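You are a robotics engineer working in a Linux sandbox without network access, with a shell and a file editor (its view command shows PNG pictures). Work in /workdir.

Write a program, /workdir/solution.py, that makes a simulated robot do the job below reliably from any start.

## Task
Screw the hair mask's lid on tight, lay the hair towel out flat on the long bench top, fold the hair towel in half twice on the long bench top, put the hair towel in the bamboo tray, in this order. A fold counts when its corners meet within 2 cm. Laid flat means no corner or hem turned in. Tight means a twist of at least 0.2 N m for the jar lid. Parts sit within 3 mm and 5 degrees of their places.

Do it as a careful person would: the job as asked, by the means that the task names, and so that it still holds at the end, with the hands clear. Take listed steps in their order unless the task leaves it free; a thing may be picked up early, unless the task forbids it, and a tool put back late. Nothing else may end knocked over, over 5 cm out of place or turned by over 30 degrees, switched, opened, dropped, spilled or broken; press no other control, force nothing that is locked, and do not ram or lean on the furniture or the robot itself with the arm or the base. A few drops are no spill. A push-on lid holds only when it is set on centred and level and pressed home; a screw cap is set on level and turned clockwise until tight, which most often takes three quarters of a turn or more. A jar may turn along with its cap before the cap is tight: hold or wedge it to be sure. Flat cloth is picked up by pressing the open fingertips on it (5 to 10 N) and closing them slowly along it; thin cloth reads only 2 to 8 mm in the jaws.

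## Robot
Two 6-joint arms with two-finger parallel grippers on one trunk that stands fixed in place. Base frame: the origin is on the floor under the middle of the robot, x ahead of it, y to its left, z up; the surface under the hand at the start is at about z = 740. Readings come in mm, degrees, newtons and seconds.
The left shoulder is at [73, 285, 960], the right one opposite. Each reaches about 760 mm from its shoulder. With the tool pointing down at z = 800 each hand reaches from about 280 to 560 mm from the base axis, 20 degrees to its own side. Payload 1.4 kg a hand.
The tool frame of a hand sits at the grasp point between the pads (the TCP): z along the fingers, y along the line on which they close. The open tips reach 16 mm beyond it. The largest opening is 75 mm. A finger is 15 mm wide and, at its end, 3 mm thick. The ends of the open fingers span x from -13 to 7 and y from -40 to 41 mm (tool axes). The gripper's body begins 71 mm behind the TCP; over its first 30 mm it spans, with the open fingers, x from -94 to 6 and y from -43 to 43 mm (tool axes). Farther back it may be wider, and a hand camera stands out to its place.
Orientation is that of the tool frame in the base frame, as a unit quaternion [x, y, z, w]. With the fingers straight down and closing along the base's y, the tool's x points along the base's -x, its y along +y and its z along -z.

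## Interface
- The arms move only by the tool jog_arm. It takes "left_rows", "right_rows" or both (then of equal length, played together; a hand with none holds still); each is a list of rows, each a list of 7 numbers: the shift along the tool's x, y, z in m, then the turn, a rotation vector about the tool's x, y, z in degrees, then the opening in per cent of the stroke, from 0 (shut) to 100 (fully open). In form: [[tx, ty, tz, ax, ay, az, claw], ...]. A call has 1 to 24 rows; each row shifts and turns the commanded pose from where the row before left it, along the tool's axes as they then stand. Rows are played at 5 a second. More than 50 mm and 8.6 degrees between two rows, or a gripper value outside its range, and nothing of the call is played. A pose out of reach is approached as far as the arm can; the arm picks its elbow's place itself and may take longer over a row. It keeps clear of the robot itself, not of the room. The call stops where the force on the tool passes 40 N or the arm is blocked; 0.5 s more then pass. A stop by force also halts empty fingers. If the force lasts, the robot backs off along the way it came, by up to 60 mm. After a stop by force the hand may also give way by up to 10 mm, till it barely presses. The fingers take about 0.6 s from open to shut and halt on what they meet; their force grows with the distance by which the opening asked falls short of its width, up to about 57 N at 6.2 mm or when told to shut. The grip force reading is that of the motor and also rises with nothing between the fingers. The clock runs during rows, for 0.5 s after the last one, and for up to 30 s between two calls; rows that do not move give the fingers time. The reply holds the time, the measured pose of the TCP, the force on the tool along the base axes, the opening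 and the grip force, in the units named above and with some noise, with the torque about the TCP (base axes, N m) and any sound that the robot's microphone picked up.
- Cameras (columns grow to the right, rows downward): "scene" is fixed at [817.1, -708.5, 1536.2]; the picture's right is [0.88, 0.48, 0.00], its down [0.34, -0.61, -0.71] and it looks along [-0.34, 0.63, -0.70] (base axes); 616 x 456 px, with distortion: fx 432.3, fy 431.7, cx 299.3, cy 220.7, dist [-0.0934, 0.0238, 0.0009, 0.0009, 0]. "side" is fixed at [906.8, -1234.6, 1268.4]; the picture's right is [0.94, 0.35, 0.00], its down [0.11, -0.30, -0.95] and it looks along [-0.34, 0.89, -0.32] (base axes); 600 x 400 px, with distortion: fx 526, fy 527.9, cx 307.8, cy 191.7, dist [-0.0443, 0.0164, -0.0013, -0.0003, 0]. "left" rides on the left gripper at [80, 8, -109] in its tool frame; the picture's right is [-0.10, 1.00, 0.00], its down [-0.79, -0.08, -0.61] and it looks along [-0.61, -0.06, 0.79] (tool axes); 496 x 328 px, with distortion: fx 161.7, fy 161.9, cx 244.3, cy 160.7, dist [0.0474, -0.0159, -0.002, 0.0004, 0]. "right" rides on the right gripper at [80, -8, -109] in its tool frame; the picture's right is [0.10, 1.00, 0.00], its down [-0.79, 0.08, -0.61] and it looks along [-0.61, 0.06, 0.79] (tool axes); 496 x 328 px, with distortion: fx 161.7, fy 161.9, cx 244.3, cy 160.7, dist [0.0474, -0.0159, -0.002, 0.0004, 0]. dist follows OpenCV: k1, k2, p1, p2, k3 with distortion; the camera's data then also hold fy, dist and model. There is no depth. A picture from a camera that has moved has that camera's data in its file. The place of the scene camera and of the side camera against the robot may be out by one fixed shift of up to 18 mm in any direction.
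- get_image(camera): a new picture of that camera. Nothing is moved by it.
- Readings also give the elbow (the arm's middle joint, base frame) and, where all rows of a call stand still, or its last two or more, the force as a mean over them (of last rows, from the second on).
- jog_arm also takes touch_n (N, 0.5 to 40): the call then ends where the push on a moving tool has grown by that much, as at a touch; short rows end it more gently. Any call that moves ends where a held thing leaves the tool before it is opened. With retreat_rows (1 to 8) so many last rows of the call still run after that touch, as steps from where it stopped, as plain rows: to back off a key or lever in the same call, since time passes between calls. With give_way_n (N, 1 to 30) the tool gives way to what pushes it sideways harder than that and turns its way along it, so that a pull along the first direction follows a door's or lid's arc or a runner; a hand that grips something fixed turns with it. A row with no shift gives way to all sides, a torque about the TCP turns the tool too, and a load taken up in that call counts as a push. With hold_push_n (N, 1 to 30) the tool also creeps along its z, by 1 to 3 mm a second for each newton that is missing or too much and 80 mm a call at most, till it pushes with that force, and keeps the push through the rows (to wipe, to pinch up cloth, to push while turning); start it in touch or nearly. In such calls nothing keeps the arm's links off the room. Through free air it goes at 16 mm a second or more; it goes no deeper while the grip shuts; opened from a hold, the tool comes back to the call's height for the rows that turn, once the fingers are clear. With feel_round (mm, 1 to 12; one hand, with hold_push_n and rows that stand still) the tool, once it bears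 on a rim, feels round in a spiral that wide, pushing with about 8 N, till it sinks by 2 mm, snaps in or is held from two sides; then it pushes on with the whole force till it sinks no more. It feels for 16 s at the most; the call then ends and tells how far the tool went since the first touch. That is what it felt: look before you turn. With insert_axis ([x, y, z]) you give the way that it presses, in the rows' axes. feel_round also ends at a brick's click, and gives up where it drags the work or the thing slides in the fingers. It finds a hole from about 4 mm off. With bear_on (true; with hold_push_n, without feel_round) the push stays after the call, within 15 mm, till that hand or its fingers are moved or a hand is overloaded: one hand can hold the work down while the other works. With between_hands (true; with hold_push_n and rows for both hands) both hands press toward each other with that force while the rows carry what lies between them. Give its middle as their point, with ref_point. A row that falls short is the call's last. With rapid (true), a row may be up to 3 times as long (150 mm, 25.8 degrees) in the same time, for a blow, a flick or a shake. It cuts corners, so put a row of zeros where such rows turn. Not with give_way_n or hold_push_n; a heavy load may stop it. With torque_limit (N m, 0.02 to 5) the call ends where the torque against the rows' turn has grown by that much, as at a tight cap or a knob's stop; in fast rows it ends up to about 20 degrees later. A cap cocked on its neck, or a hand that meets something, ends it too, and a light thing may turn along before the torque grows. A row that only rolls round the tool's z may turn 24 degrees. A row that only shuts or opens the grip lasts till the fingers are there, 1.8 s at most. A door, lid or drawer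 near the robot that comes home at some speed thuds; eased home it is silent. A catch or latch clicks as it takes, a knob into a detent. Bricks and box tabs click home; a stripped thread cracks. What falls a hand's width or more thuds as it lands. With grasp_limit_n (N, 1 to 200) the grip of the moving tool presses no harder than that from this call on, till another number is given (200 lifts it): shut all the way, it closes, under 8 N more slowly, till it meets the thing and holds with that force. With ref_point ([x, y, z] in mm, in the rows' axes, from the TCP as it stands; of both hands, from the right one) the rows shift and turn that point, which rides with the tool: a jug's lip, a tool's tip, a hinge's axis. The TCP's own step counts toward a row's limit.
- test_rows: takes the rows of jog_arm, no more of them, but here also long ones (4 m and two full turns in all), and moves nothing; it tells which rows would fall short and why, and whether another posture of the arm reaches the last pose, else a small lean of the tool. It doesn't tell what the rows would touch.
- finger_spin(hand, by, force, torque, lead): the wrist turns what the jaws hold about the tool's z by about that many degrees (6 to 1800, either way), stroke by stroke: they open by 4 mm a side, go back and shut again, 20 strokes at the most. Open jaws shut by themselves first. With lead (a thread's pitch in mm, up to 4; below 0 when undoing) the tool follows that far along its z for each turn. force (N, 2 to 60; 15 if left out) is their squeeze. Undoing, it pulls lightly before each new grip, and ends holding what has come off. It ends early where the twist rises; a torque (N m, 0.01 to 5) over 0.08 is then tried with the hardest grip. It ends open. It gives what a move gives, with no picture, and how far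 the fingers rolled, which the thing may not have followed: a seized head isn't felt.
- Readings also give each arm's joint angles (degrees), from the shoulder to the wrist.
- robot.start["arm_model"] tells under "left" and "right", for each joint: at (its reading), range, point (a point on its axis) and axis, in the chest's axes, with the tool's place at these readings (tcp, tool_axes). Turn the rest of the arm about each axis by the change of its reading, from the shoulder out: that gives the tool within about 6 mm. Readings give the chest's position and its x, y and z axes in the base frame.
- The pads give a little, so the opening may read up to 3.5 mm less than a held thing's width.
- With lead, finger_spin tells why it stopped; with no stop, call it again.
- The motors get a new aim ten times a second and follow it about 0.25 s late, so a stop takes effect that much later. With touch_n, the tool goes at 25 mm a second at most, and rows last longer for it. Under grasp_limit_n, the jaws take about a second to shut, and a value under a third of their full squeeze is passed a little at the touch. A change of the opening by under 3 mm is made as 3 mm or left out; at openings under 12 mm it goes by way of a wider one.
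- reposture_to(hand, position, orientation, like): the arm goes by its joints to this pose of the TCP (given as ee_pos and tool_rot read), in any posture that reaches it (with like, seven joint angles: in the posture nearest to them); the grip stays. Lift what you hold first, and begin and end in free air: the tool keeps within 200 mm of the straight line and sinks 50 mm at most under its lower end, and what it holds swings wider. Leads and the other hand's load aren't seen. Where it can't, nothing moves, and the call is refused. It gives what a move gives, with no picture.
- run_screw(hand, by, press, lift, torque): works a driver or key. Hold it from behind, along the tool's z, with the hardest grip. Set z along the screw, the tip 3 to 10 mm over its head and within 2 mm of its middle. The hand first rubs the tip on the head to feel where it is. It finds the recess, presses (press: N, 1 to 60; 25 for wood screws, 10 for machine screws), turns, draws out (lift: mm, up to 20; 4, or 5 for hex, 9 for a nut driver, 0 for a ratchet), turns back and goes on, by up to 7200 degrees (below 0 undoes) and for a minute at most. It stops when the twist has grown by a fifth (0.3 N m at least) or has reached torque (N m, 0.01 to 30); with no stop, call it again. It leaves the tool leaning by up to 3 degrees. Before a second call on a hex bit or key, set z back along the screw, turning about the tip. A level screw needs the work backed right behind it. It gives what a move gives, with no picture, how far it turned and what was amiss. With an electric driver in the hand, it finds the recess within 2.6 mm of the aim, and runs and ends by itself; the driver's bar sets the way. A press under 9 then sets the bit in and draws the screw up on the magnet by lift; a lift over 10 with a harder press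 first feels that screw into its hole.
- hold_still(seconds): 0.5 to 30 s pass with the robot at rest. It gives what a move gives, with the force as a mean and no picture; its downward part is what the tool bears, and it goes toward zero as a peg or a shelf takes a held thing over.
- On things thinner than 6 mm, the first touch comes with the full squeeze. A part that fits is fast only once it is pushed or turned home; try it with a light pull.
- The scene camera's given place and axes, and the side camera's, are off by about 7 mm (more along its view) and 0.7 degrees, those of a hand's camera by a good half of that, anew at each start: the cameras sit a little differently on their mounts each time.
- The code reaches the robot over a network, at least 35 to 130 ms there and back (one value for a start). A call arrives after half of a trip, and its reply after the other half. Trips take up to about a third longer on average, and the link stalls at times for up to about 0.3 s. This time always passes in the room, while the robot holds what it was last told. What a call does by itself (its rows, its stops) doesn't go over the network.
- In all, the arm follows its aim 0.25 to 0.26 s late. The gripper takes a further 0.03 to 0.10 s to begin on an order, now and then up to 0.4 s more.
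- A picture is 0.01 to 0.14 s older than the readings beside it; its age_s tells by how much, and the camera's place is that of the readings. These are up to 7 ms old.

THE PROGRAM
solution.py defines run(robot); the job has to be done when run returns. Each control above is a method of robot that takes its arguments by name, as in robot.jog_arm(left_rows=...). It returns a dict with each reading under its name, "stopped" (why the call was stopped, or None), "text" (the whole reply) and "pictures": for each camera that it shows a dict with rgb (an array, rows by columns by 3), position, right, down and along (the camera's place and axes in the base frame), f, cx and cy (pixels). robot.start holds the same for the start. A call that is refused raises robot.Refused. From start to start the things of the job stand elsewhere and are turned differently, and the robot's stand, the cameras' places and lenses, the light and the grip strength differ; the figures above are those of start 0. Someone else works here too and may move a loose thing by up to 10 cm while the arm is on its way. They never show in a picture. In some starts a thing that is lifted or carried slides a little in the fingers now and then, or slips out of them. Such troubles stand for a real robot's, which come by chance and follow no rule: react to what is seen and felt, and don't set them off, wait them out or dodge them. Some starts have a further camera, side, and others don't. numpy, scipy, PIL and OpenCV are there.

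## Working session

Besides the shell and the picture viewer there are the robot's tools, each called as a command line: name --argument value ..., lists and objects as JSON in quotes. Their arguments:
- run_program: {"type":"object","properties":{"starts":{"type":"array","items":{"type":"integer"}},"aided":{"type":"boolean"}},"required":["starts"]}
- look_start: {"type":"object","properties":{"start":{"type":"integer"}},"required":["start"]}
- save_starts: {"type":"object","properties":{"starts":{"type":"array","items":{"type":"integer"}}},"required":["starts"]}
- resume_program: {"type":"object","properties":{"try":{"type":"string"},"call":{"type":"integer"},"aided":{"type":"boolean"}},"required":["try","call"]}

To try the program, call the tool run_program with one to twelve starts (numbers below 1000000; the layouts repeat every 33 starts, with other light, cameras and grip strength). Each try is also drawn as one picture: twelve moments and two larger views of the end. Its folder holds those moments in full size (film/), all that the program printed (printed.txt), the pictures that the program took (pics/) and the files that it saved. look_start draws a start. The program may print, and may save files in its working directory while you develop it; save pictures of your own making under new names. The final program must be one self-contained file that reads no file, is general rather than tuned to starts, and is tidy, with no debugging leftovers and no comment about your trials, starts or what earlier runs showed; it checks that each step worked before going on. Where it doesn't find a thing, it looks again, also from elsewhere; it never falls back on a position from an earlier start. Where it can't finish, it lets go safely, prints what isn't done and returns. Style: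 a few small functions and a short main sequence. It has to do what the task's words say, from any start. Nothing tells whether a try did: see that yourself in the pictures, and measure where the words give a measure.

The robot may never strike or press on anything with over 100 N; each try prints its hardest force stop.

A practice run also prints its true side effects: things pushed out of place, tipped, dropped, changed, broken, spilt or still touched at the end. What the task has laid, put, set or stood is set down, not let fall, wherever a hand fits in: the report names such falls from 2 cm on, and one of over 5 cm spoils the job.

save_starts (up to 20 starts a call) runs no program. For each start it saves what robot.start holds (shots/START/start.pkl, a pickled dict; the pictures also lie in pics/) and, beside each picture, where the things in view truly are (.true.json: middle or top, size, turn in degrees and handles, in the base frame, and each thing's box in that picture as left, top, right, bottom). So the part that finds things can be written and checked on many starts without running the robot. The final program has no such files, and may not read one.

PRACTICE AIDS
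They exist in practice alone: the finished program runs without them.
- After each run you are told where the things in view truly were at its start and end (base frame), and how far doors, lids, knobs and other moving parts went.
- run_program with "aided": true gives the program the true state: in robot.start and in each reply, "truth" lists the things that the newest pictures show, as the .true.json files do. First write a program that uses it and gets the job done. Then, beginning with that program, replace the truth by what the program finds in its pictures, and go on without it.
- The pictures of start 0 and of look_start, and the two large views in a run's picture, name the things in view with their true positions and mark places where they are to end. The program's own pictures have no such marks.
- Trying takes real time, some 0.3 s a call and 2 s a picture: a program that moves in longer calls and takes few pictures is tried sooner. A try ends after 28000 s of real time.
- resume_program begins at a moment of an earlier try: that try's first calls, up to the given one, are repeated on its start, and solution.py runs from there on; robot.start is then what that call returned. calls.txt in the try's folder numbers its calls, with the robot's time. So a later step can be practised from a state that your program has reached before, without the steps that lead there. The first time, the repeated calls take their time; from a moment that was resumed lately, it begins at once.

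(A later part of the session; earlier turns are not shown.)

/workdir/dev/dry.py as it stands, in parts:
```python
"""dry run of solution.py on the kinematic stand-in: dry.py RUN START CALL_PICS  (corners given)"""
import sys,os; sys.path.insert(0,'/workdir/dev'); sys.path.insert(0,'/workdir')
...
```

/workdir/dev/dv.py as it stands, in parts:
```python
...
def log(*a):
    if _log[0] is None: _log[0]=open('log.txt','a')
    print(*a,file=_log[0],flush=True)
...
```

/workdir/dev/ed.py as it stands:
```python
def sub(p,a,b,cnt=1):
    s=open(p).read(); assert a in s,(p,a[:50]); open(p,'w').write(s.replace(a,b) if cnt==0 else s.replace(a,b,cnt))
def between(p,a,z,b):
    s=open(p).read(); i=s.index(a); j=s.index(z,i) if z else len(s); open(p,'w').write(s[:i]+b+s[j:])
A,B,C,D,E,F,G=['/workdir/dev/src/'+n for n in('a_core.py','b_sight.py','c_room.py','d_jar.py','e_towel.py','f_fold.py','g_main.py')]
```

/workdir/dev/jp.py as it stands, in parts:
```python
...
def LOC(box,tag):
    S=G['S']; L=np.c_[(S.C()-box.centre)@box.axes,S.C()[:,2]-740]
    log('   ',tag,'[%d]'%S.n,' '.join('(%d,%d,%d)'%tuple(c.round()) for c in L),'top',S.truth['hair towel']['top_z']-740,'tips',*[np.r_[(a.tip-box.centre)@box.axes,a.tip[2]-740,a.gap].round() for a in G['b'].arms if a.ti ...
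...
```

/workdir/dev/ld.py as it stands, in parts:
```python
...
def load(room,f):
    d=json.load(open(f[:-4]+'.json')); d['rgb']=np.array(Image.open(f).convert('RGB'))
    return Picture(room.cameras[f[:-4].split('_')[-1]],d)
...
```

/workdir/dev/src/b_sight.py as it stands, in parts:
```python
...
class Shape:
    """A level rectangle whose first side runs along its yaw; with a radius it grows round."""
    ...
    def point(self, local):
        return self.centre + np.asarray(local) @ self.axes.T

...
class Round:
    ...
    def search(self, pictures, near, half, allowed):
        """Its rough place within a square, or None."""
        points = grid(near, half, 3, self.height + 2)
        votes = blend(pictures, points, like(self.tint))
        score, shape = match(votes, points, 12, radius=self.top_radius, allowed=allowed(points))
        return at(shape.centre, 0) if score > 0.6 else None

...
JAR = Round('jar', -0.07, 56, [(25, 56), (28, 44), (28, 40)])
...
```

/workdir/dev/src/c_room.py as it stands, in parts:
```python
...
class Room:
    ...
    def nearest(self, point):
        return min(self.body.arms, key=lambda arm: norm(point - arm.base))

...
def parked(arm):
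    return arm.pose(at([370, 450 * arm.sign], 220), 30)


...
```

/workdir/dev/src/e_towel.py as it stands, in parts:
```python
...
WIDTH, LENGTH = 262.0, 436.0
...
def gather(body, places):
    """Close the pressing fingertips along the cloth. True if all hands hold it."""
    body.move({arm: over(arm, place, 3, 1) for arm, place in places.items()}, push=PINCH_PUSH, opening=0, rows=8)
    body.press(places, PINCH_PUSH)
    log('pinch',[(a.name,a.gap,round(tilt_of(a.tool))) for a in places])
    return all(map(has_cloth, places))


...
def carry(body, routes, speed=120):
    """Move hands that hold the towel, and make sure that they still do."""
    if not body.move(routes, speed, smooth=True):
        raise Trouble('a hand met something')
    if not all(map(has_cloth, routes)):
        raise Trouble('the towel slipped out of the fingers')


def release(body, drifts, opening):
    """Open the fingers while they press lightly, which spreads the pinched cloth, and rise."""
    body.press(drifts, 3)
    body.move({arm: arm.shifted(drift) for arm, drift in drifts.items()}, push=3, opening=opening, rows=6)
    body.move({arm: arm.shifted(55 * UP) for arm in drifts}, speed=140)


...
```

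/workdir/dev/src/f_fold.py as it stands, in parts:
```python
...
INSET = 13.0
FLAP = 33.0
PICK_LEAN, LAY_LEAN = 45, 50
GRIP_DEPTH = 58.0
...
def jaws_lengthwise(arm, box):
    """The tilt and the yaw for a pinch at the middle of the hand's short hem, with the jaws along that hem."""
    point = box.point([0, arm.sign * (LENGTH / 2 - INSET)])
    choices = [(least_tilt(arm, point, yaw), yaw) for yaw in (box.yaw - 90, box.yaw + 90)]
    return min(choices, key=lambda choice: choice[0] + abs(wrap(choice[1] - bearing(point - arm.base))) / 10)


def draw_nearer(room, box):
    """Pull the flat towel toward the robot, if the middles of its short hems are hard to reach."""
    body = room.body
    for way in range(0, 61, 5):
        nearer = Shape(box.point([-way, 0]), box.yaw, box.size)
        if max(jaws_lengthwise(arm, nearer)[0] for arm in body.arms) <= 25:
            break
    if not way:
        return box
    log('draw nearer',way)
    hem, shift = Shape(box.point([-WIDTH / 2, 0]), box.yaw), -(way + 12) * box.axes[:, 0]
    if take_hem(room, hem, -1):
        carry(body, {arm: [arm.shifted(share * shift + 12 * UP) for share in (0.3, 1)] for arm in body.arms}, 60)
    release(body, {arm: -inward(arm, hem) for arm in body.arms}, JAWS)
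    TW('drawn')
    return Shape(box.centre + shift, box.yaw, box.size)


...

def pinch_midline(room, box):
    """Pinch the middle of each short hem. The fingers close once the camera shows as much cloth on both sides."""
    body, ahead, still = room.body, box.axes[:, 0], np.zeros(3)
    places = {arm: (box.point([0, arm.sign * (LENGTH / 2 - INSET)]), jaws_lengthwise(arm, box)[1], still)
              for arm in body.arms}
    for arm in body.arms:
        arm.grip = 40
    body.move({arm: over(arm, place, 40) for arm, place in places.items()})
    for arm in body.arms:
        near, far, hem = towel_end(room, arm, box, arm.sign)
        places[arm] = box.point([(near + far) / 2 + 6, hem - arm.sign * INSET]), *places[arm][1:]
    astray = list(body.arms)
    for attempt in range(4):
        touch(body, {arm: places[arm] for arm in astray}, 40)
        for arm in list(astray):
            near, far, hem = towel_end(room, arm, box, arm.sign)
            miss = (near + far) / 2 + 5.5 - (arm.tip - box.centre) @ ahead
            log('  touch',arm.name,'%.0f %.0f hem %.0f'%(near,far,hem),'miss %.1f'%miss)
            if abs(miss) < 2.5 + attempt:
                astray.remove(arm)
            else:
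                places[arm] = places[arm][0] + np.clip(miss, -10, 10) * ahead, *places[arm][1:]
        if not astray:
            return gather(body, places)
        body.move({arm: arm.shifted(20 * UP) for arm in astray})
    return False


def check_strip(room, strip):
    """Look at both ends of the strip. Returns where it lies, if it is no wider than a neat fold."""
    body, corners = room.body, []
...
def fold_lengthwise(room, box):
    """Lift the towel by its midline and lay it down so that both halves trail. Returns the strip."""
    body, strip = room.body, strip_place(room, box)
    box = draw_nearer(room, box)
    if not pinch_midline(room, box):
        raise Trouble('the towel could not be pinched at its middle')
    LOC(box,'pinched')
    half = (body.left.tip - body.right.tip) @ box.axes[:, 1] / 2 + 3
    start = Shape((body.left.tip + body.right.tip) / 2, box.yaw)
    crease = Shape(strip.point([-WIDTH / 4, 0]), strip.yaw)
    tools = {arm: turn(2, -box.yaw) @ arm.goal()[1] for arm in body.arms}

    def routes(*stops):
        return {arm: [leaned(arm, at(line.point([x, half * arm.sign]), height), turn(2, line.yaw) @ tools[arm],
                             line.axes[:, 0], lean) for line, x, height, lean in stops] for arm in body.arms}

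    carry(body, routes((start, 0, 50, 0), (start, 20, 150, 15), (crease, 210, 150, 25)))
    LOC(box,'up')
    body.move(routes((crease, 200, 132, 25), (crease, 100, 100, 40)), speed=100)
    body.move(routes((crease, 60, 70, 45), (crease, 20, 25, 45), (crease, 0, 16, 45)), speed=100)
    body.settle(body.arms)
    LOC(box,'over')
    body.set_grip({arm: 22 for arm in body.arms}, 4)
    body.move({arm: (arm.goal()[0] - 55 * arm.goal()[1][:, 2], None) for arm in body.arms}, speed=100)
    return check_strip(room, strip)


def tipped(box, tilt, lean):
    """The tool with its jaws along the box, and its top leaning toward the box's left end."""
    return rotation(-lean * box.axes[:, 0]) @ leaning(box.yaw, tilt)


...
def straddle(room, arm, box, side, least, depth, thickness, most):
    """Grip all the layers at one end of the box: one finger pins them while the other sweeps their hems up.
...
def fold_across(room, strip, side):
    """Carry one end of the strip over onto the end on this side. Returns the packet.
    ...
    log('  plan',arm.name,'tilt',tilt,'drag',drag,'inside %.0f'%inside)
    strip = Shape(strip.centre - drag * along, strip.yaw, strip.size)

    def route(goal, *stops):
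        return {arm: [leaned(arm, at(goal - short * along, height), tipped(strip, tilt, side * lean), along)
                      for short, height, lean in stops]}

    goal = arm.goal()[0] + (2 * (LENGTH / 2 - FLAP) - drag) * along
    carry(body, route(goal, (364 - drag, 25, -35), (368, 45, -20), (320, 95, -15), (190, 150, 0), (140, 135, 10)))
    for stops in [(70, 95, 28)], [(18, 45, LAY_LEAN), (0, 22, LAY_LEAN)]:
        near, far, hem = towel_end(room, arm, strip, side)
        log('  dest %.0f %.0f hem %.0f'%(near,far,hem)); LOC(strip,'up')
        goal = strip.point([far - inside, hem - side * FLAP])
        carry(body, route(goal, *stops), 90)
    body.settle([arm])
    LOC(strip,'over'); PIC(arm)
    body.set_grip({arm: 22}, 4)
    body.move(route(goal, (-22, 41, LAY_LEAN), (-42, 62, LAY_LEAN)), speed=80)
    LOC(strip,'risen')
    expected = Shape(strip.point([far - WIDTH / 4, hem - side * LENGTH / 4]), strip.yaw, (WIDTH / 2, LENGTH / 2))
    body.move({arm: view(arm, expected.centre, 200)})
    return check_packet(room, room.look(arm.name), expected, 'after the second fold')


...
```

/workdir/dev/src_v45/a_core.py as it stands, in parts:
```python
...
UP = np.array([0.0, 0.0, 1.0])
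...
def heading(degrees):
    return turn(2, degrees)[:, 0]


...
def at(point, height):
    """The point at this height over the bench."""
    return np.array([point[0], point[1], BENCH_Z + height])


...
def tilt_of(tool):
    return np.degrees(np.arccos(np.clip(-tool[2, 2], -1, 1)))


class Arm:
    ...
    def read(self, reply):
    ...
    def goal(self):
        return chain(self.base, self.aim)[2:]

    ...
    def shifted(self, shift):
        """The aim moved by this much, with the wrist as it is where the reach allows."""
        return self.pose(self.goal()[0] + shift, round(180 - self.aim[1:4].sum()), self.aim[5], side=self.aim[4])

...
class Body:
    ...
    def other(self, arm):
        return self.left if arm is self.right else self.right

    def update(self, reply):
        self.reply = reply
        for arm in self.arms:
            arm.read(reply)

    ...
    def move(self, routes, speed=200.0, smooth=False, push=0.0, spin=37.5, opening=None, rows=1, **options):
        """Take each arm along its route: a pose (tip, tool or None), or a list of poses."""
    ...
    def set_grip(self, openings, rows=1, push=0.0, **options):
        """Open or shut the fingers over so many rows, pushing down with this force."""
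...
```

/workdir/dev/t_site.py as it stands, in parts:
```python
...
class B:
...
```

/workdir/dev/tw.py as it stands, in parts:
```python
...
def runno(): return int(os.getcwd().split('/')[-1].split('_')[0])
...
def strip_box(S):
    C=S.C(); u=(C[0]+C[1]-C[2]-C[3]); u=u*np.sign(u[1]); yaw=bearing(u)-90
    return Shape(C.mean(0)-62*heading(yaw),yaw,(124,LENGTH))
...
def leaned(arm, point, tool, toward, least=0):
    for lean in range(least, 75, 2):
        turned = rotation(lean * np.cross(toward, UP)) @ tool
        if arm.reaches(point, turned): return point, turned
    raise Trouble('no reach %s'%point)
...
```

View /tmp/a.png

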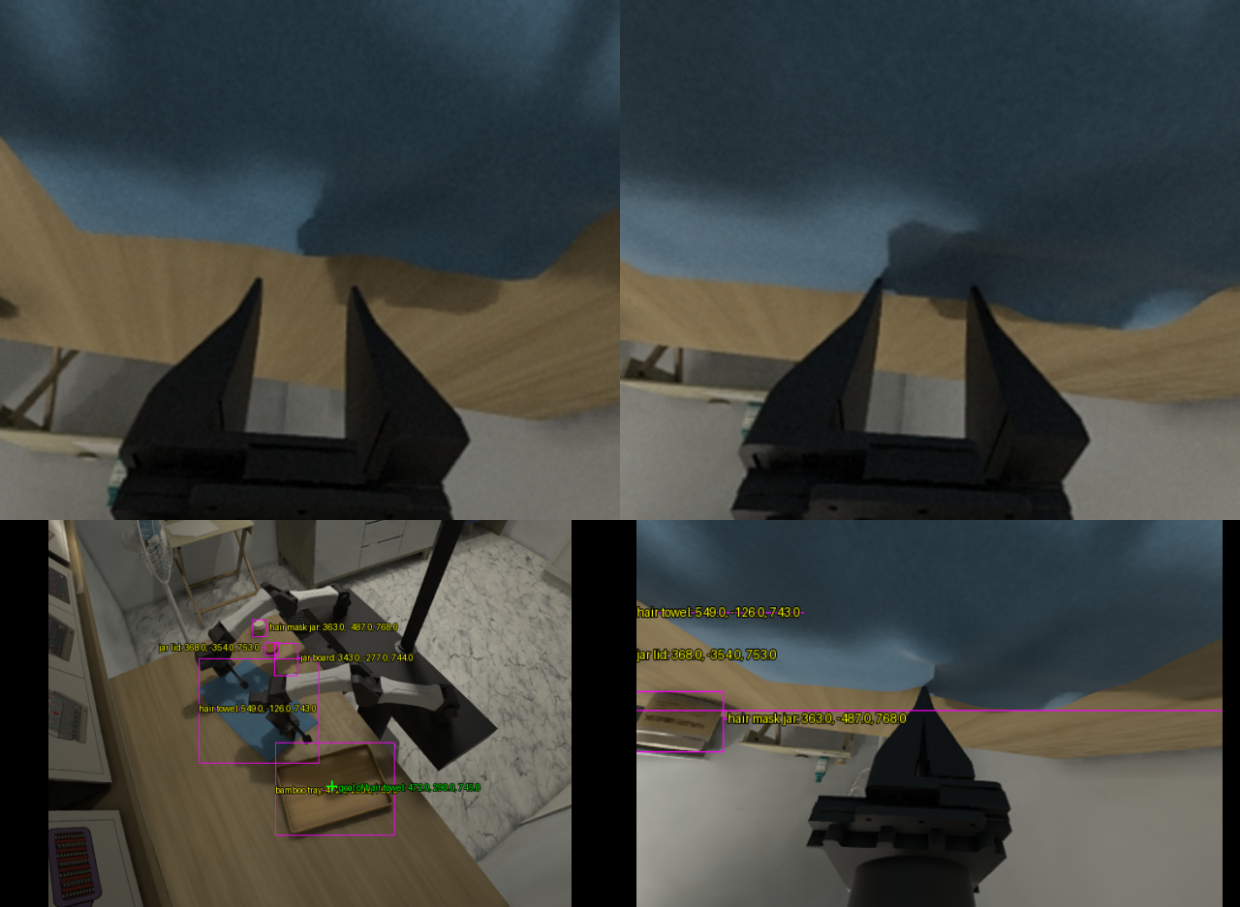

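```bash
cd /workdir; python - <<'E'
import glob,re,collections
c=collections.defaultdict(lambda:[0,0])
for f in sorted(glob.glob('runs/*/log.txt')):
    prev=''
    for l in open(f):
        if l.startswith('pinch ['):
            kind='mid' if re.search(r'^\s+(end|touch) (left|right) -?\d+ ',prev) else 'hem' if prev.startswith('hem') else 'end'
            for n,g,t in re.findall(r"\('(\w+)', ([\d.]+), (\d+)\)",l):
                k=(kind,int(t)//5*5); c[k][1]+=1; c[k][0]+=float(g)>1.5
        prev=l
for k in sorted(c): print(k,c[k])
E
cd dev; python - <<'E'
from t_site import *; import pickle
sites=pickle.load(open('/workdir/dev/cache/sites.pkl','rb'))
print([(k,[jaws_lengthwise(a,Shape(c+10*heading(y),y,(WIDTH,LENGTH)))[0] for a in B.arms]) for k,(c,y) in sites.items()])
E
```

```text
('end', 0) [75, 79]
('end', 5) [20, 20]
('end', 10) [17, 17]
('end', 15) [13, 13]
('end', 20) [9, 9]
('end', 25) [6, 6]
('end', 30) [1, 1]
('end', 35) [2, 2]
('end', 70) [0, 1]
('hem', 0) [70, 71]
('hem', 5) [6, 6]
('hem', 10) [8, 8]
('hem', 15) [9, 9]
('hem', 20) [5, 5]
('hem', 25) [8, 8]
('hem', 30) [7, 7]
('hem', 35) [4, 4]
('hem', 40) [2, 2]
('mid', 0) [28, 28]
('mid', 5) [3, 3]
('mid', 10) [2, 2]
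('mid', 20) [2, 2]
('mid', 25) [4, 4]
('mid', 30) [2, 3]
('mid', 40) [0, 1]
[(0, [0, 0]), (1, [0, 0]), (2, [0, inf]), (3, [0, 16]), (4, [0, 6]), (5, [0, 0]), (6, [0, 11]), (7, [0, 23]), (8, [0, 0]), (9, [1, 19]), (10, [0, 11]), (11, [0, 0]), (12, [0, 22]), (13, [0, 0]), (14, [0, 0]), (15, [0, 0]), (16, [0, 0]), (17, [0, 0]), (18, [1, 0]), (19, [0, 19]), (20, [0, 28]), (21, [0, 22]), (22, [0, 0]), (23, [0, 0]), (24, [0, 11]), (25, [0, 0]), (26, [0, 0]), (27, [0, 0]), (28, [0, 0]), (29, [0, 0]), (30, [0, 15]), (31, [0, 23]), (32, [0, 1])]
```

```bash
cd /workdir/dev; python - <<'E'
from ed import *
sub(F,"def pinch_midline(room, box):","def pinch_midline(room, box, inset):")
sub(F,"""    places = {arm: (box.point([0, arm.sign * (LENGTH / 2 - INSET)]), jaws_lengthwise""","""    places = {arm: (box.point([0, arm.sign * (LENGTH / 2 - inset)]), jaws_lengthwise""")
sub(F,"hem - arm.sign * INSET]), *places","hem - arm.sign * inset]), *places")
sub(F,"""        if not astray:
            return gather(body, places)
        body.move({arm: arm.shifted(20 * UP) for arm in astray})
    return False
""","""        if not astray:
            break
        body.move({arm: arm.shifted(20 * UP) for arm in astray})
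    if not astray and gather(body, places):
        return True
    release(body, {arm: still for arm in body.arms}, 40)
    return False
""")
sub(F,"    if not pinch_midline(room, box):","    if not any(pinch_midline(room, box, INSET + deeper) for deeper in (0, 6, 12)):")
sub(F,"for arm in body.arms) <= 25:","for arm in body.arms) <= 20:")
sub(F,"for way in range(0, 61, 5):","for way in range(0, 71, 5):")
E
cd ..; python - <<'E'
s=open('solution.py').read()
import re
s=re.sub(r"V=\{.*\n","V={51:dict(GRIP_DEPTH=32.,FLAP=33.),52:dict(GRIP_DEPTH=32.,FLAP=22.),53:dict(GRIP_DEPTH=45.,FLAP=22.),54:dict(GRIP_DEPTH=32.,FLAP=22.,PICK_LEAN=25,LAY_LEAN=30)}\n",s)
open('solution.py','w').write(s)
E
```

```text
(no output)
```

resume_program --try "runs/029_start13" --call 82 --aided true

```text
start 13: the program ran to its end; ended at 234 s after 81 calls; force stops 0; side effects: none; picture: runs/051_start13/film.png
truly, at the start (base frame, mm): hair mask jar middle [363.0, -487.0, 768.0], turned 156.0 degrees; jar lid middle [368.0, -353.0, 753.0], turned -7.0 degrees; hair towel middle [632.0, -355.0, 760.0], its own corners [[559.0, -262.0, 743.0], [686.0, -261.0, 743.0], [757.0, -326.0, 752.0], [597.0, -461.0, 750.0]], 28% lying open; long bench top top [635.0, 135.0, 740.0], turned -90.0 degrees; towel basket top [472.0, 290.0, 745.0], turned -104.0 degrees; jar board middle [343.0, -277.0, 744.0], turned -111.0 degrees; bamboo tray middle [472.0, 290.0, 755.0], turned -104.0 degrees
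truly, at the end (base frame, mm): hair mask jar middle [363.0, -487.0, 768.0], turned 156.0 degrees; jar lid middle [368.0, -354.0, 753.0], turned -7.0 degrees; hair towel middle [476.0, -35.0, 752.0], its own corners [[502.0, 93.0, 743.0], [510.0, 88.0, 746.0], [504.0, 81.0, 755.0], [520.0, 56.0, 764.0]], 27% lying open; long bench top top [635.0, 135.0, 740.0], turned -90.0 degrees; towel basket top [472.0, 290.0, 745.0], turned -104.0 degrees; bamboo tray middle [472.0, 290.0, 755.0], turned -104.0 degrees; jar board middle [343.0, -277.0, 744.0], turned -111.0 degrees
```

```bash
cd /workdir; cat runs/051_start13/log.txt | cut -c1-200; ls runs/051_start13/pics | grep png | tail -8
```

```text
{'GRIP_DEPTH': 32.0, 'FLAP': 33.0}
draw nearer 5
hem end left [374.3  25.7] corner 0 off [-3.3 31.3] z 3
hem end right [ 481.  -338.9] corner 3 off [  0.  -26.1] z 3
pinch [('left', 3.5, 1), ('right', 3.6, 0)]
drawn [20 t149 r33] towel (355,52,3) (611,113,3) (709,-311,3) (455,-359,3) 0.99 top 10.0
  touch left -143 123 hem 215 miss -3.9
  touch right -136 128 hem -213 miss -0.2
  touch left -144 122 hem 214 miss 1.2
pinch [('left', 5.2, 1), ('right', 6.6, 0)]
    pinched [39] (-115,224,3) (116,215,3) (104,-221,3) (-117,-213,3) top 17.0 tips [ -6. 204.  -1.   5.] [   1. -197.    3.    7.]
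    up [40] (110,212,23) (117,205,23) (114,-225,42) (91,-219,31) top 158.0 tips [103. 203. 141.   3.] [ 101. -202.  149.    4.]
    over [46] (17,215,3) (24,211,6) (-5,-224,12) (1,-221,3) top 27.0 tips [-104.  203.   16.    3.] [-107. -202.   12.    4.]
  strip end left -78 56 hem 211 width 134
  strip end right -84 46 hem -221 width 130
    the first fold [51] (55,215,3) (62,211,6) (39,-221,13) (44,-218,5) top 23.0 tips [  7. 183. 146.  22.] [   1. -188.  157.   22.]
    PAIRS 01 9 23 6 | 03 433 12 432 | all 436 open 0.51
FOLD1 51
  end right -64 78 hem -216
    touch [60] (64,222,3) (71,218,6) (58,-214,13) (63,-211,4) top 23.0 tips [  45. -206.   13.   60.]
    down [61] (64,222,3) (71,218,6) (56,-214,12) (61,-210,3) top 23.0 tips [  42. -205.    9.   60.]
   STOP 65 stopped in row 4 (right hand): the held thing left the tool; the commanded pose 
    straddled [67] (71,211,3) (77,203,6) (49,-202,21) (62,-196,8) top 26.0 tips [  46. -188.   10.    7.]
  plan right tilt 39 drag 20 inside 32
  dest -29 82 hem 233
    up [69] (71,231,3) (77,223,6) (49,55,144) (62,49,131) top 144.0 tips [ 46.  56. 131.   6.]
  dest -50 84 hem 233
    up [71] (71,231,3) (77,223,6) (55,135,102) (69,124,91) top 102.0 tips [ 51. 131.  90.   6.]
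    over [76] (72,246,3) (78,239,6) (59,210,35) (73,197,30) top 53.0 tips [ 57. 202.  27.   6.]
    risen [79] (69,249,3) (76,243,6) (68,237,15) (78,209,24) top 44.0 tips [ 54. 243.  56.  22.]
CHECK after the second fold [147.2 243.3] dent 20 at [ 2.  14.7] 0.1
    after the second fold [81] (50,126,3) (57,119,6) (50,113,15) (60,86,24) top 44.0 tips [-28. -11. 194.  22.]
    PAIRS 01 9 23 30 | 03 41 12 9 | all 41 open 0.27
144_left.png
159_left.png
160_right.png
164_right.png
181_right.png
183_right.png
190_right.png
194_right.png
```

```bash
cd /workdir; ls runs/035_start13; for r in 031 032 033 034 035 036 037 038 040 041 042 043 044; do d=$(ls -d runs/${r}_* | head -1); echo "== $d"; cut -c1-150 $d/log.txt | grep -vE "^  end|^side|SHORT|seen" | head -12; done | head -130
```

```text
calls.txt
film
film.png
log.txt
pics
printed.txt
solution.py
== runs/031_start13
pinch [('left', 5.4, 11), ('right', 6.0, 20)]
up [13 t143 r45] towel (533,87,68) (610,90,99) (737,-289,156) (665,-304,59) 0.43 top 204.0
over [18] [-24.   9.] z11 [35. -3.] z25 open 0.42 top 31.0
open [24] [ 32. -10.] z3 [39. -6.] z13 open 0.43 top 30.0
end [27] [ 32. -10.] z3 [39. -6.] z13 open 0.43 top 30.0
end [27 t157 r103] towel (482,72,3) (516,70,3) (572,-346,13) (533,-350,3) 0.43 top 30.0
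== runs/032_start13
start [4] (-131,219,3) (131,214,3) (126,-216,8) (-126,-217,3) top 11.0 tips [-99. 180. 167.  44.] [ -90. -168.  172.   44.]
pinch [('left', 3.5, 1), ('right', 5.7, 20)]
pinched [17] (-115,217,3) (118,215,3) (108,-222,3) (-97,-217,3) top 18.0 tips [ -3. 199.  -1.   4.] [  -4. -197.    7.    6.]
up [21] (-8,206,38) (1,200,42) (-10,-227,43) (-32,-222,52) top 171.0 tips [ -4. 188. 155.   3.] [ -22. -198.  159.    4.]
over [28] (-14,210,3) (-9,205,6) (-24,-226,4) (-56,-226,3) top 34.0 tips [-135.  199.   15.    3.] [-135. -200.   15.    4.]
open [32] (-14,210,3) (-9,205,6) (-22,-225,4) (-53,-226,3) top 33.0 tips [-137.  201.   70.   30.] [-137. -201.   76.   30.]
end [35] [ 4. -4.] z6 [31.  0.] z4 open 0.51 top 33.0
== runs/033_start13
start [4] (-131,219,3) (131,214,3) (126,-216,8) (-126,-217,3) top 11.0 tips [-99. 180. 167.  44.] [ -90. -168.  172.   44.]
pinch [('left', 4.7, 1), ('right', 4.6, 28)]
pinched [13] (-118,221,3) (109,216,3) (112,-219,3) (-113,-215,3) top 19.0 tips [  4. 203.  -1.   5.] [   2. -202.    8.    5.]
ERROR File "solution.py", line 8, in run File "/workdir/dev/tw.py", line 68, in way File "/workdir/dev/src/a_core.py", line 170, in pose dv.Trouble: t
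== runs/034_start13
start [4] (-131,219,3) (131,214,3) (126,-216,8) (-126,-217,3) top 11.0 tips [-99. 180. 167.  44.] [ -90. -168.  172.   44.]
pinch [('left', 4.4, 1), ('right', 4.3, 28)]
pinched [13] (-115,221,3) (108,215,3) (113,-220,3) (-112,-215,3) top 18.0 tips [  6. 203.  -1.   4.] [   2. -201.    8.    4.]
up [16] (38,202,21) (46,202,56) (47,-208,51) (29,-219,50) top 180.0 tips [ 40. 186. 156.   4.] [  18. -204.  167.    4.]
over [23] (-3,211,3) (-27,217,6) (-21,-216,4) (-40,-223,4) top 30.0 tips [-132.  205.   11.    4.] [-134. -206.   12.    4.]
open [27] (-2,211,3) (-26,217,6) (-20,-217,4) (-39,-222,4) top 29.0 tips [-134.  207.   68.   30.] [-138. -207.   72.   30.]
pinch [('right', 5.7, 1)]
pinched2 [36] (-3,205,3) (-27,211,6) (-22,-207,4) (-39,-216,4) top 34.0 tips [-33. 600. 221.  30.] [-81.   1.   6.   6.]
up [39] (-76,-49,3) (-14,-92,52) (11,-134,64) (-87,-140,3) top 271.0 tips [-33. 600. 221.  30.] [ -81. -109.  253.    4.]
over [46] (-74,-29,3) (-18,-65,3) (-17,-82,7) (-157,-131,5) top 43.0 tips [-33. 600. 221.  30.] [-79. 120.  15.   4.]
open [49] (-74,-30,3) (-17,-65,3) (-15,-83,6) (-159,-131,5) top 42.0 tips [-32. 600. 221.  30.] [-82. 123. 118.  36.]
end [52] (-74,-30,3) (-17,-65,3) (-15,-83,6) (-159,-131,5) top 42.0 tips [-32. 600. 221.  30.] [-62.   8. 144.  36.]
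== runs/035_start13
start [4] (-131,219,3) (131,214,3) (126,-216,8) (-126,-217,3) top 11.0 tips [-99. 180. 167.  44.] [ -90. -168.  172.   44.]
ERROR try: job(*boot(robot)) File "solution.py", line 7, in run File "/workdir/dev/src/a_core.py", line 281, in move dv.Trouble: the left hand cannot 
== runs/036_start13
start [4] (-131,219,3) (131,214,3) (126,-216,8) (-126,-217,3) top 11.0 tips [-99. 180. 167.  44.] [ -90. -168.  172.   44.]
pinch [('left', 5.9, 2), ('right', 0.0, 44)]
pinched [12] (-115,224,3) (113,215,3) (126,-216,8) (-131,-214,3) top 12.0 tips [ -4. 194.  -1.   6.] [   1. -324.    7.    0.]
up [17] (41,289,33) (11,257,37) (122,-112,4) (-142,-81,3) top 156.0 tips [ 21. 259. 147.   6.] [  19. -262.  156.    0.]
over [24] (-23,280,37) (-29,265,12) (133,-62,3) (-133,-86,3) top 37.0 tips [-135.  262.   10.    6.] [-139. -259.    7.    0.]
open [28] (-14,285,27) (-26,263,9) (133,-61,3) (-133,-86,3) top 39.0 tips [-137.  261.   69.   30.] [-137. -260.   73.   30.]
ready [30] (-14,285,27) (-26,263,9) (133,-61,3) (-133,-86,3) top 39.0 tips [-33. 599. 221.  30.] [-76.   2. 124.  30.]
== runs/037_start13
start [4] (-131,219,3) (131,214,3) (126,-216,8) (-126,-217,3) top 11.0 tips [-99. 180. 167.  44.] [ -90. -168.  172.   44.]
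pinch [('left', 5.9, 1), ('right', 5.4, 28)]
pinched [15] (-113,221,3) (108,214,3) (114,-219,3) (-111,-214,3) top 18.0 tips [ -4. 193.  -0.   6.] [   2. -200.    8.    5.]
up [20] (1,221,38) (36,217,54) (40,-200,34) (16,-210,33) top 165.0 tips [ 21. 195. 154.   6.] [  16. -195.  151.    4.]
over [27] (-14,219,3) (-28,220,8) (-16,-215,7) (-52,-214,3) top 33.0 tips [-133.  196.   11.    6.] [-131. -199.   16.    4.]
open [31] (-6,216,3) (-19,218,8) (-15,-212,7) (-51,-213,3) top 26.0 tips [-135.  199.   68.   30.] [-138. -200.   74.   30.]
ready [33] (-6,216,3) (-19,218,8) (-15,-212,7) (-51,-213,3) top 25.0 tips [-32. 599. 219.  30.] [-75.  -3. 126.  30.]
== runs/038_start13
start [4] (-131,219,3) (131,214,3) (126,-216,8) (-126,-217,3) top 11.0 tips [-99. 180. 167.  44.] [ -90. -168.  172.   44.]
   STOP 15 stopped in row 7 (right hand): the held thing left the tool; the commanded pose 
pinch [('left', 3.4, 0), ('right', 1.9, 29)]
pinched [17] (-115,219,3) (113,216,3) (122,-221,4) (-119,-218,3) top 17.0 tips [ -8. 200.  -2.   3.] [  -6. -198.    7.    2.]
up [22] (87,207,28) (113,211,39) (161,-165,33) (118,-221,39) top 162.0 tips [ 88. 199. 145.   3.] [  92. -198.  145.    2.]
brushed [25] (35,209,3) (41,218,3) (88,-206,24) (32,-230,4) top 116.0 tips [-17. 195. 101.   3.] [ -22. -199.   90.    2.]
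over [32] (-23,205,3) (-11,213,4) (-23,-126,19) (-35,-234,8) top 35.0 tips [-132.  199.   10.    3.] [-132. -203.   11.    2.]
open [36] (-19,203,3) (-6,211,5) (14,-220,4) (-29,-233,6) top 28.0 tips [-134.  202.   45.   30.] [-134. -203.   44.   30.]
ready [38] (-19,203,3) (-6,211,5) (14,-220,3) (-29,-233,6) top 27.0 tips [-37. 603. 216.  30.] [-76.   2. 113.  30.]
== runs/040_start13
start [4] (70,219,3) (54,214,9) (65,-215,9) (59,-218,5) top 22.0 tips [ 24. 592. 219.  22.] [  1.  -9. 123.  21.]
pinch [('right', 7.6, 1)]
pinched2 [17] (67,196,3) (52,191,9) (69,-184,10) (61,-192,6) top 40.0 tips [ 24. 593. 220.  22.] [7. 4. 6. 8.]
  extra 14 0 0 245
  extra 14 0 130 245
up [20] (91,112,59) (81,120,67) (96,84,72) (45,116,23) top 280.0 tips [ 24. 593. 220.  22.] [ -1. 125. 240.   8.]
  extra 12 0 130 222
  extra 4 0 20 185
brushed [22] (68,65,3) (58,65,10) (67,-2,3) (33,97,3) top 207.0 tips [ 24. 593. 220.  22.] [ -2.  16. 179.   7.]
  extra 4 0 -50 120
  extra 6 0 -120 30
  extra 8 0 -145 22
== runs/041_start13
start [4] (70,219,3) (54,214,9) (65,-215,9) (59,-218,5) top 22.0 tips [ 23. 592. 219.  22.] [  1.  -9. 123.  21.]
down [11] (70,219,3) (54,214,9) (64,-214,9) (58,-218,5) top 22.0 tips [ 24. 592. 219.  22.] [  -1. -208.    7.   60.]
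pinched [14] (72,209,3) (56,205,9) (59,-220,13) (49,-225,3) top 24.0 tips [ 24. 592. 220.  22.] [   1. -191.    7.    9.]
up [17] (72,209,3) (56,205,9) (64,-25,147) (45,-38,130) top 158.0 tips [ 24. 593. 220.  22.] [  5.   2. 145.   7.]
over [23] (76,214,3) (58,212,9) (71,170,37) (55,147,30) top 52.0 tips [ 24. 593. 220.  22.] [  8. 186.  23.   8.]
open [25] (72,208,3) (55,205,8) (70,210,11) (54,152,47) top 50.0 tips [ 24. 593. 220.  22.] [  8. 190.  19.  50.]
risen [27] (74,208,3) (56,205,9) (73,211,11) (69,204,18) top 38.0 tips [ 24. 593. 220.  22.] [  4. 188.  74.  50.]
end [30] (74,208,3) (56,205,9) (73,211,11) (69,204,18) top 38.0 tips [ 25. 593. 220.  22.] [  4. 112. 137.  50.]
== runs/042_start13
start [4] (68,1,3) (50,-1,9) (67,4,11) (63,-4,18) top 38.0 tips [ 24. 386. 220.  22.] [ -4. -94. 137.  50.]
down [11] (67,2,3) (50,0,9) (66,4,12) (61,-3,19) top 38.0 tips [ 4. -1.  4. 68.] [-200. -491.  223.   50.]
pinched [14] (65,7,3) (40,1,7) (57,2,13) (54,-12,47) top 51.0 tips [  3. -23.   8.   9.] [-200. -491.  224.   50.]
up [17] (79,-43,86) (34,-46,239) (59,-46,257) (53,-52,290) top 290.0 tips [  9. -70. 255.   8.] [-200. -492.  224.   50.]
above [21] (73,-219,92) (32,-209,250) (61,-213,270) (54,-232,296) top 296.0 tips [  10. -237.  264.    8.] [756. -26. 224.  50.]
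over [26] (92,-134,8) (14,-33,7) (57,-5,22) (50,-17,54) top 54.0 tips [  8. -29.  18.   8.] [756. -26. 224.  50.]
open [28] (93,-136,8) (14,-43,6) (61,-6,8) (50,-1,24) top 41.0 tips [ 10. -16.  12.  50.] [756. -26. 225.  50.]
risen [30] (93,-136,8) (14,-44,8) (65,-4,8) (52,2,15) top 41.0 tips [ 11. -12.  85.  50.] [756. -26. 225.  50.]
end [33] (93,-136,8) (14,-44,8) (65,-4,8) (52,2,15) top 41.0 tips [ -4. -93. 156.  50.] [756. -26. 225.  50.]
== runs/043_start13
start [4] (68,1,3) (50,-1,9) (67,4,11) (63,-4,18) top 38.0 tips [ 24. 386. 220.  22.] [ -4. -94. 137.  50.]
down [9] (67,2,3) (50,0,9) (66,4,11) (62,-3,18) top 38.0 tips [ 1. -3.  7. 62.] [-201. -491.  223.   50.]
pinched [12] (64,2,6) (49,-3,11) (68,-1,20) (63,-10,34) top 45.0 tips [  7. -28.   9.   9.] [-200. -491.  224.   50.]
up [15] (62,-32,250) (49,-44,252) (67,-44,264) (62,-52,277) top 279.0 tips [  6. -68. 255.   9.] [-200. -492.  224.   50.]
above [19] (73,-250,88) (51,-216,259) (73,-220,270) (61,-233,283) top 286.0 tips [  10. -237.  264.    8.] [756. -26. 224.  50.]
over [23] (95,-159,9) (47,-12,11) (69,-13,25) (56,-18,44) top 48.0 tips [  9. -27.  17.   8.] [756. -26. 224.  50.]
open [25] (96,-160,9) (48,-16,8) (69,-10,8) (59,-6,18) top 39.0 tips [ 11. -14.  12.  50.] [756. -26. 224.  50.]
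risen [27] (96,-160,9) (49,-15,8) (69,-10,8) (62,-7,18) top 39.0 tips [  8. -13.  85.  50.] [756. -26. 224.  50.]
end [30] (96,-160,9) (49,-15,8) (69,-10,8) (62,-7,18) top 39.0 tips [ -2. -91. 156.  50.] [756. -25. 225.  50.]
== runs/044_start13
start [4] (68,1,3) (50,-1,9) (67,4,11) (63,-4,18) top 38.0 tips [ 24. 386. 220.  22.] [ -4. -94. 137.  50.]
down [11] (67,2,3) (50,0,9) (66,4,10) (61,-4,18) top 37.0 tips [  6. -18.   4.  74.] [-201. -492.  222.   50.]
closing [13] (67,3,3) (49,-1,8) (64,2,9) (60,-4,21) top 41.0 tips [  5. -31.   4.  49.] [-201. -492.  222.   50.]
closing [15] (63,-6,4) (48,-14,11) (63,-9,19) (54,-14,48) top 52.0 tips [  6. -41.   4.  32.] [-201. -492.  222.   50.]
closing [17] (63,-28,4) (48,-32,16) (62,-28,22) (54,-16,53) top 57.0 tips [  5. -49.  10.  12.] [-201. -492.  222.   50.]
up [21] (66,-70,227) (50,-72,239) (65,-69,245) (56,-56,276) top 277.0 tips [  8. -90. 236.  12.] [-201. -492.  223.   50.]
above [25] (61,-214,228) (45,-223,241) (61,-223,255) (47,-225,283) top 283.0 tips [  10. -236.  234.   11.] [756. -27. 223.  50.]
over [30] (57,-31,19) (42,-39,30) (58,-39,44) (44,-35,73) top 73.0 tips [  9. -55.  21.  11.] [757. -26. 224.  50.]
open [32] (63,2,8) (47,-4,13) (58,10,15) (53,4,24) top 43.0 tips [ 11. -31.  15.  70.] [757. -26. 224.  50.]
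risen [34] (64,2,8) (47,-4,13) (60,9,11) (54,4,23) top 42.0 tips [ 11. -29.  83.  70.] [757. -26. 224.  50.]
end [37] (64,2,8) (47,-4,13) (60,9,11) (54,4,23) top 42.0 tips [ -4. -93. 157.  70.] [757. -26. 224.  50.]
```

```bash
cd /workdir; python - <<'E'
import cv2,numpy as np,glob
ims=[cv2.imread('runs/051_start13/pics/%s.png'%n) for n in ('183_right','190_right','194_right')]
def st(i):
    i=i.astype(np.float32); return np.clip((i-20)*2.0,0,255).astype(np.uint8)
ims=[cv2.resize(st(i[20:220,140:350]),None,fx=3,fy=3,interpolation=cv2.INTER_CUBIC) for i in ims]
cv2.imwrite('/tmp/a.png',np.hstack(ims))
E
```

```text
(no output)
```

View /tmp/a.png

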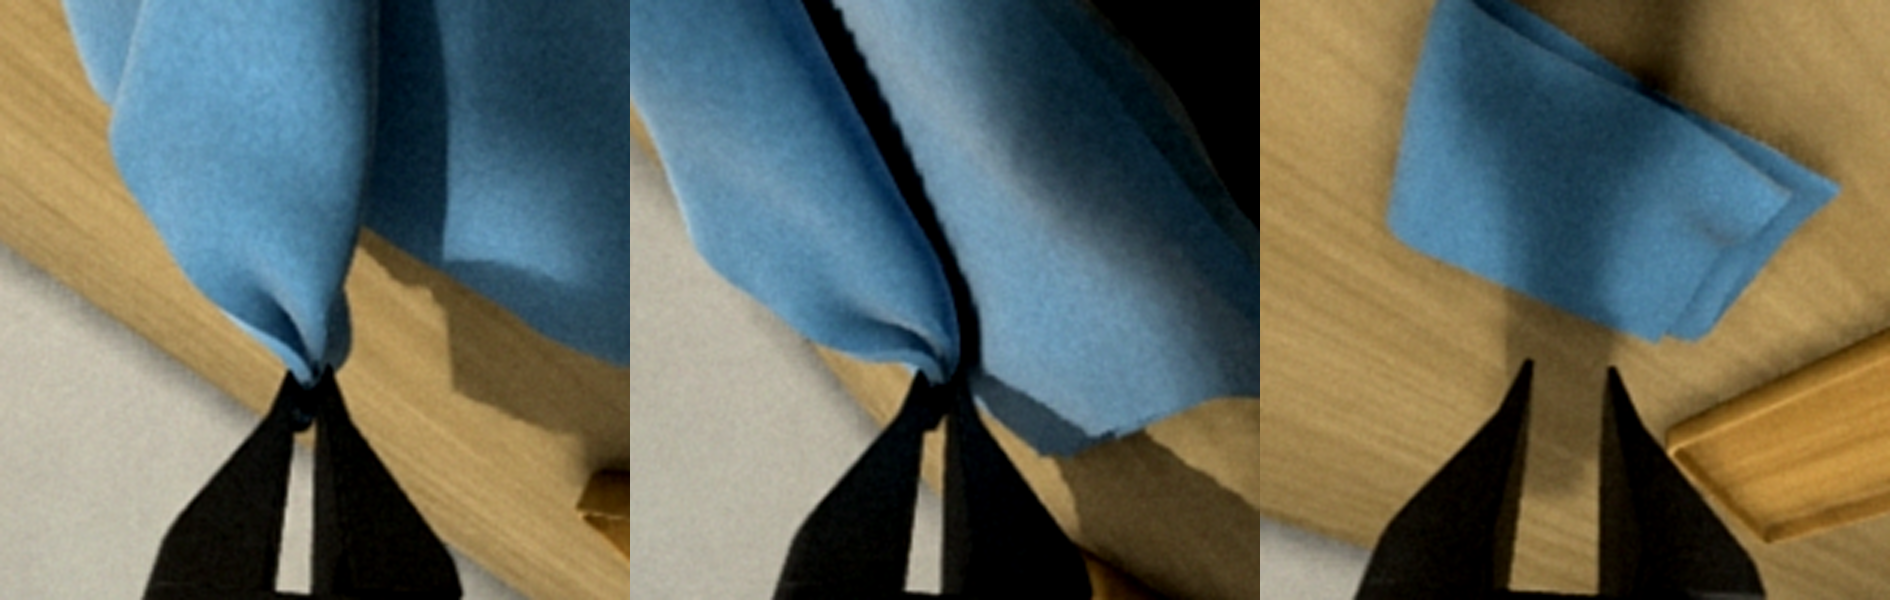

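```bash
cd /workdir; cat > solution.py <<'E'
import sys; sys.path.insert(0,'/workdir/dev')
from tw import *
V={52:dict(GRIP_DEPTH=52.,FLAP=33.,PICK_LEAN=20,LAY_LEAN=20)}
def advance(room,strip,side):
    b=room.body; out=side*strip.axes[:,1]; arm=room.nearest(strip.centre+200*out)
    b.move({b.other(arm):parked(b.other(arm))})
    tilt,inside=straddle(room,arm,strip,side,0,42,5,14)
    start=arm.goal()[0]
    def way(*stops): return {arm:[dv.leaned(arm,at(start+o*out,h),tipped(strip,tilt,side*l),out) for o,h,l in stops]}
    carry(b,way((-5,25,20),(-25,60,50),(-28,65,75))); LOC(strip,'leaned'); log(tilt,tilt_of(arm.tool))
    carry(b,way((0,65,75)),60); LOC(strip,'dragged')
    carry(b,way((15,35,40),(25,12,20)),80); LOC(strip,'low')
    b.move(way((45,12,10)),opening=60,rows=6); b.move(way((45,70,10))); LOC(strip,'free')
@guard
def run(S,room,b):
    G['b']=b; room.places={JAR:np.array([250,-560,740.])}; room.slack=30
    v=V[runno()]; log(v); dv.__dict__.update(v)
    box=strip_box(S); box=Shape(box.centre,box.yaw,(131,436)); box=check_strip(room,box)
    advance(room,box,1); box=check_strip(room,box)
    p=fold_across(room,box,1)
E
python - <<'E'
import sys; sys.path.insert(0,'/workdir/dev')
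from ed import *
sub(F,"(364 - drag, 25, -35), (368, 45, -20), (320, 95, -15), (190, 150, 0), (140, 135, 10)","(364 - drag, 25, -PICK_LEAN), (368, 45, -20), (320, 95, -15), (190, 150, 0), (140, 135, 10)")
sub(F,"[(70, 95, 28)]","[(70, 95, LAY_LEAN * 0.6)]")
sub(F,"""    body.set_grip({arm: 22}, 4)
    body.move(route(goal, (-22, 41, LAY_LEAN), (-42, 62, LAY_LEAN)), speed=80)""","""    body.set_grip({arm: 50}, 4)
    LOC(strip,'open')
    body.move(route(goal, (-5, 45, LAY_LEAN), (-20, 75, LAY_LEAN)), speed=80)""")
E
sed -n 131,135p runs/051_start13/calls.txt
```

```text
131 190.0 s jog_arm
132 190.1 s get_image
133 190.2 s get_image
134 193.1 s jog_arm
135 194.9 s jog_arm
```

resume_program --try "runs/051_start13" --call 133 --aided true

```text
start 13: the program ran to its end; ended at 272 s after 56 calls; force stops 0; side effects: none; picture: runs/052_start13/film.png
truly, at the start (base frame, mm): hair mask jar middle [363.0, -487.0, 768.0], turned 156.0 degrees; jar lid middle [368.0, -353.0, 753.0], turned -7.0 degrees; hair towel middle [632.0, -355.0, 760.0], its own corners [[559.0, -262.0, 743.0], [686.0, -261.0, 743.0], [757.0, -326.0, 752.0], [597.0, -461.0, 750.0]], 28% lying open; long bench top top [635.0, 135.0, 740.0], turned -90.0 degrees; towel basket top [472.0, 290.0, 745.0], turned -104.0 degrees; jar board middle [343.0, -277.0, 744.0], turned -111.0 degrees; bamboo tray middle [472.0, 290.0, 755.0], turned -104.0 degrees
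truly, at the end (base frame, mm): hair mask jar middle [363.0, -487.0, 768.0], turned 156.0 degrees; jar lid middle [368.0, -354.0, 753.0], turned -7.0 degrees; hair towel middle [476.0, -44.0, 752.0], its own corners [[507.0, 74.0, 743.0], [514.0, 70.0, 745.0], [512.0, 74.0, 757.0], [515.0, 57.0, 766.0]], 27% lying open; long bench top top [635.0, 135.0, 740.0], turned -90.0 degrees; towel basket top [472.0, 290.0, 745.0], turned -104.0 degrees; bamboo tray middle [472.0, 290.0, 755.0], turned -104.0 degrees; jar board middle [343.0, -277.0, 744.0], turned -111.0 degrees
```

```bash
cd /workdir; cat runs/052_start13/log.txt | cut -c1-200
```

```text
{'GRIP_DEPTH': 52.0, 'FLAP': 33.0, 'PICK_LEAN': 20, 'LAY_LEAN': 20}
  strip end left -77 58 hem 211 width 134
  strip end right -65 66 hem -222 width 131
    the first fold [7] (58,219,3) (66,214,6) (60,-218,13) (64,-215,5) top 23.0 tips [  8. 182. 145.  22.] [   9. -189.  147.   22.]
    PAIRS 01 9 23 6 | 03 433 12 432 | all 436 open 0.51
  end left -62 68 hem 217
    touch [13] (66,223,3) (72,218,6) (59,-214,13) (64,-211,5) top 24.0 tips [ 14. 206.   3.  60.]
    down [14] (66,223,3) (72,218,8) (59,-214,13) (64,-211,5) top 24.0 tips [ 13. 207.  -0.  60.]
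    straddled [19] (62,209,4) (67,212,18) (61,-208,14) (66,-206,6) top 38.0 tips [ 12. 188.   2.   9.]
    leaned [20] (63,155,45) (66,168,44) (61,-208,14) (66,-206,6) top 73.0 tips [ 15. 152.  61.   7.]
0 73.98339063224729
    dragged [21] (60,182,42) (63,196,41) (61,-208,14) (66,-206,6) top 69.0 tips [ 14. 180.  59.   7.]
    low [22] (62,216,3) (64,227,14) (64,-198,14) (69,-195,6) top 41.0 tips [ 14. 201.  13.   7.]
    free [24] (67,238,3) (73,236,7) (64,-198,14) (69,-195,6) top 19.0 tips [ 15. 226.  69.  60.]
  strip end left -68 67 hem 232 width 135
  strip end right -61 71 hem -199 width 132
    the first fold [27] (67,238,3) (73,236,7) (64,-198,14) (69,-195,6) top 19.0 tips [  4. 181. 149.  60.] [  12. -188.  144.   22.]
    PAIRS 01 7 23 6 | 03 433 12 435 | all 436 open 0.52
  end right -65 72 hem -217
    touch [36] (65,221,3) (72,220,7) (58,-215,14) (63,-212,6) top 19.0 tips [  19. -205.    7.   60.]
    down [37] (65,221,3) (72,220,7) (58,-215,14) (63,-212,6) top 19.0 tips [  18. -206.    6.   60.]
    straddled [42] (67,205,3) (75,201,6) (53,-207,27) (46,-214,12) top 33.0 tips [  22. -189.    7.    6.]
  plan right tilt 18 drag 40 inside 49
  dest -57 77 hem 227
    up [44] (69,225,3) (75,220,5) (53,54,152) (44,36,140) top 157.0 tips [ 19.  54. 128.   4.]
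  dest -57 79 hem 227
    up [46] (69,225,3) (75,220,5) (63,128,112) (54,110,101) top 122.0 tips [ 30. 129.  89.   4.]
    over [51] (70,235,3) (76,230,5) (67,197,48) (52,185,43) top 71.0 tips [ 34. 196.  25.   4.]
    open [53] (70,232,3) (76,228,4) (74,223,32) (72,214,30) top 42.0 tips [ 36. 198.  21.  50.]
    risen [54] (70,233,3) (76,228,5) (75,232,17) (74,215,26) top 42.0 tips [ 34. 217.  79.  50.]
CHECK after the second fold [150.  231.8] dent 13 at [ 1.4 12.7] -2.4
    after the second fold [56] (56,115,3) (62,109,5) (61,114,17) (60,97,26) top 42.0 tips [-25.  -8. 193.  50.]
    PAIRS 01 8 23 17 | 03 19 12 4 | all 19 open 0.27
```

```bash
cd /workdir; python - <<'E'
s=open('solution.py').read()
s=s.replace("V={52:","V={53:")
s=s.replace("(-5,25,20),(-25,60,50),(-28,65,75)","(-5,25,25),(-15,55,55),(-15,60,78)").replace("way((0,65,75)),60","way((40,60,78)),60").replace("(15,35,40),(25,12,20)","(42,35,45),(45,12,20)").replace("(45,12,10)","(62,12,10)").replace("(45,70,10)","(62,70,10)")
open('solution.py','w').write(s)
E
```

```text
(no output)
```

resume_program --try "runs/051_start13" --call 133 --aided true

```text
start 13: the program ran to its end; ended at 262 s after 57 calls; force stops 0; side effects: none; picture: runs/053_start13/film.png
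truly, at the start (base frame, mm): hair mask jar middle [363.0, -487.0, 768.0], turned 156.0 degrees; jar lid middle [368.0, -353.0, 753.0], turned -7.0 degrees; hair towel middle [632.0, -355.0, 760.0], its own corners [[559.0, -262.0, 743.0], [686.0, -261.0, 743.0], [757.0, -326.0, 752.0], [597.0, -461.0, 750.0]], 28% lying open; long bench top top [635.0, 135.0, 740.0], turned -90.0 degrees; towel basket top [472.0, 290.0, 745.0], turned -104.0 degrees; jar board middle [343.0, -277.0, 744.0], turned -111.0 degrees; bamboo tray middle [472.0, 290.0, 755.0], turned -104.0 degrees
truly, at the end (base frame, mm): hair mask jar middle [363.0, -487.0, 768.0], turned 156.0 degrees; jar lid middle [368.0, -354.0, 753.0], turned -7.0 degrees; hair towel middle [482.0, -55.0, 752.0], its own corners [[514.0, 61.0, 743.0], [522.0, 61.0, 747.0], [514.0, 66.0, 760.0], [512.0, 46.0, 765.0]], 27% lying open; long bench top top [635.0, 135.0, 740.0], turned -90.0 degrees; towel basket top [472.0, 290.0, 745.0], turned -104.0 degrees; bamboo tray middle [472.0, 290.0, 755.0], turned -104.0 degrees; jar board middle [343.0, -277.0, 744.0], turned -111.0 degrees
```

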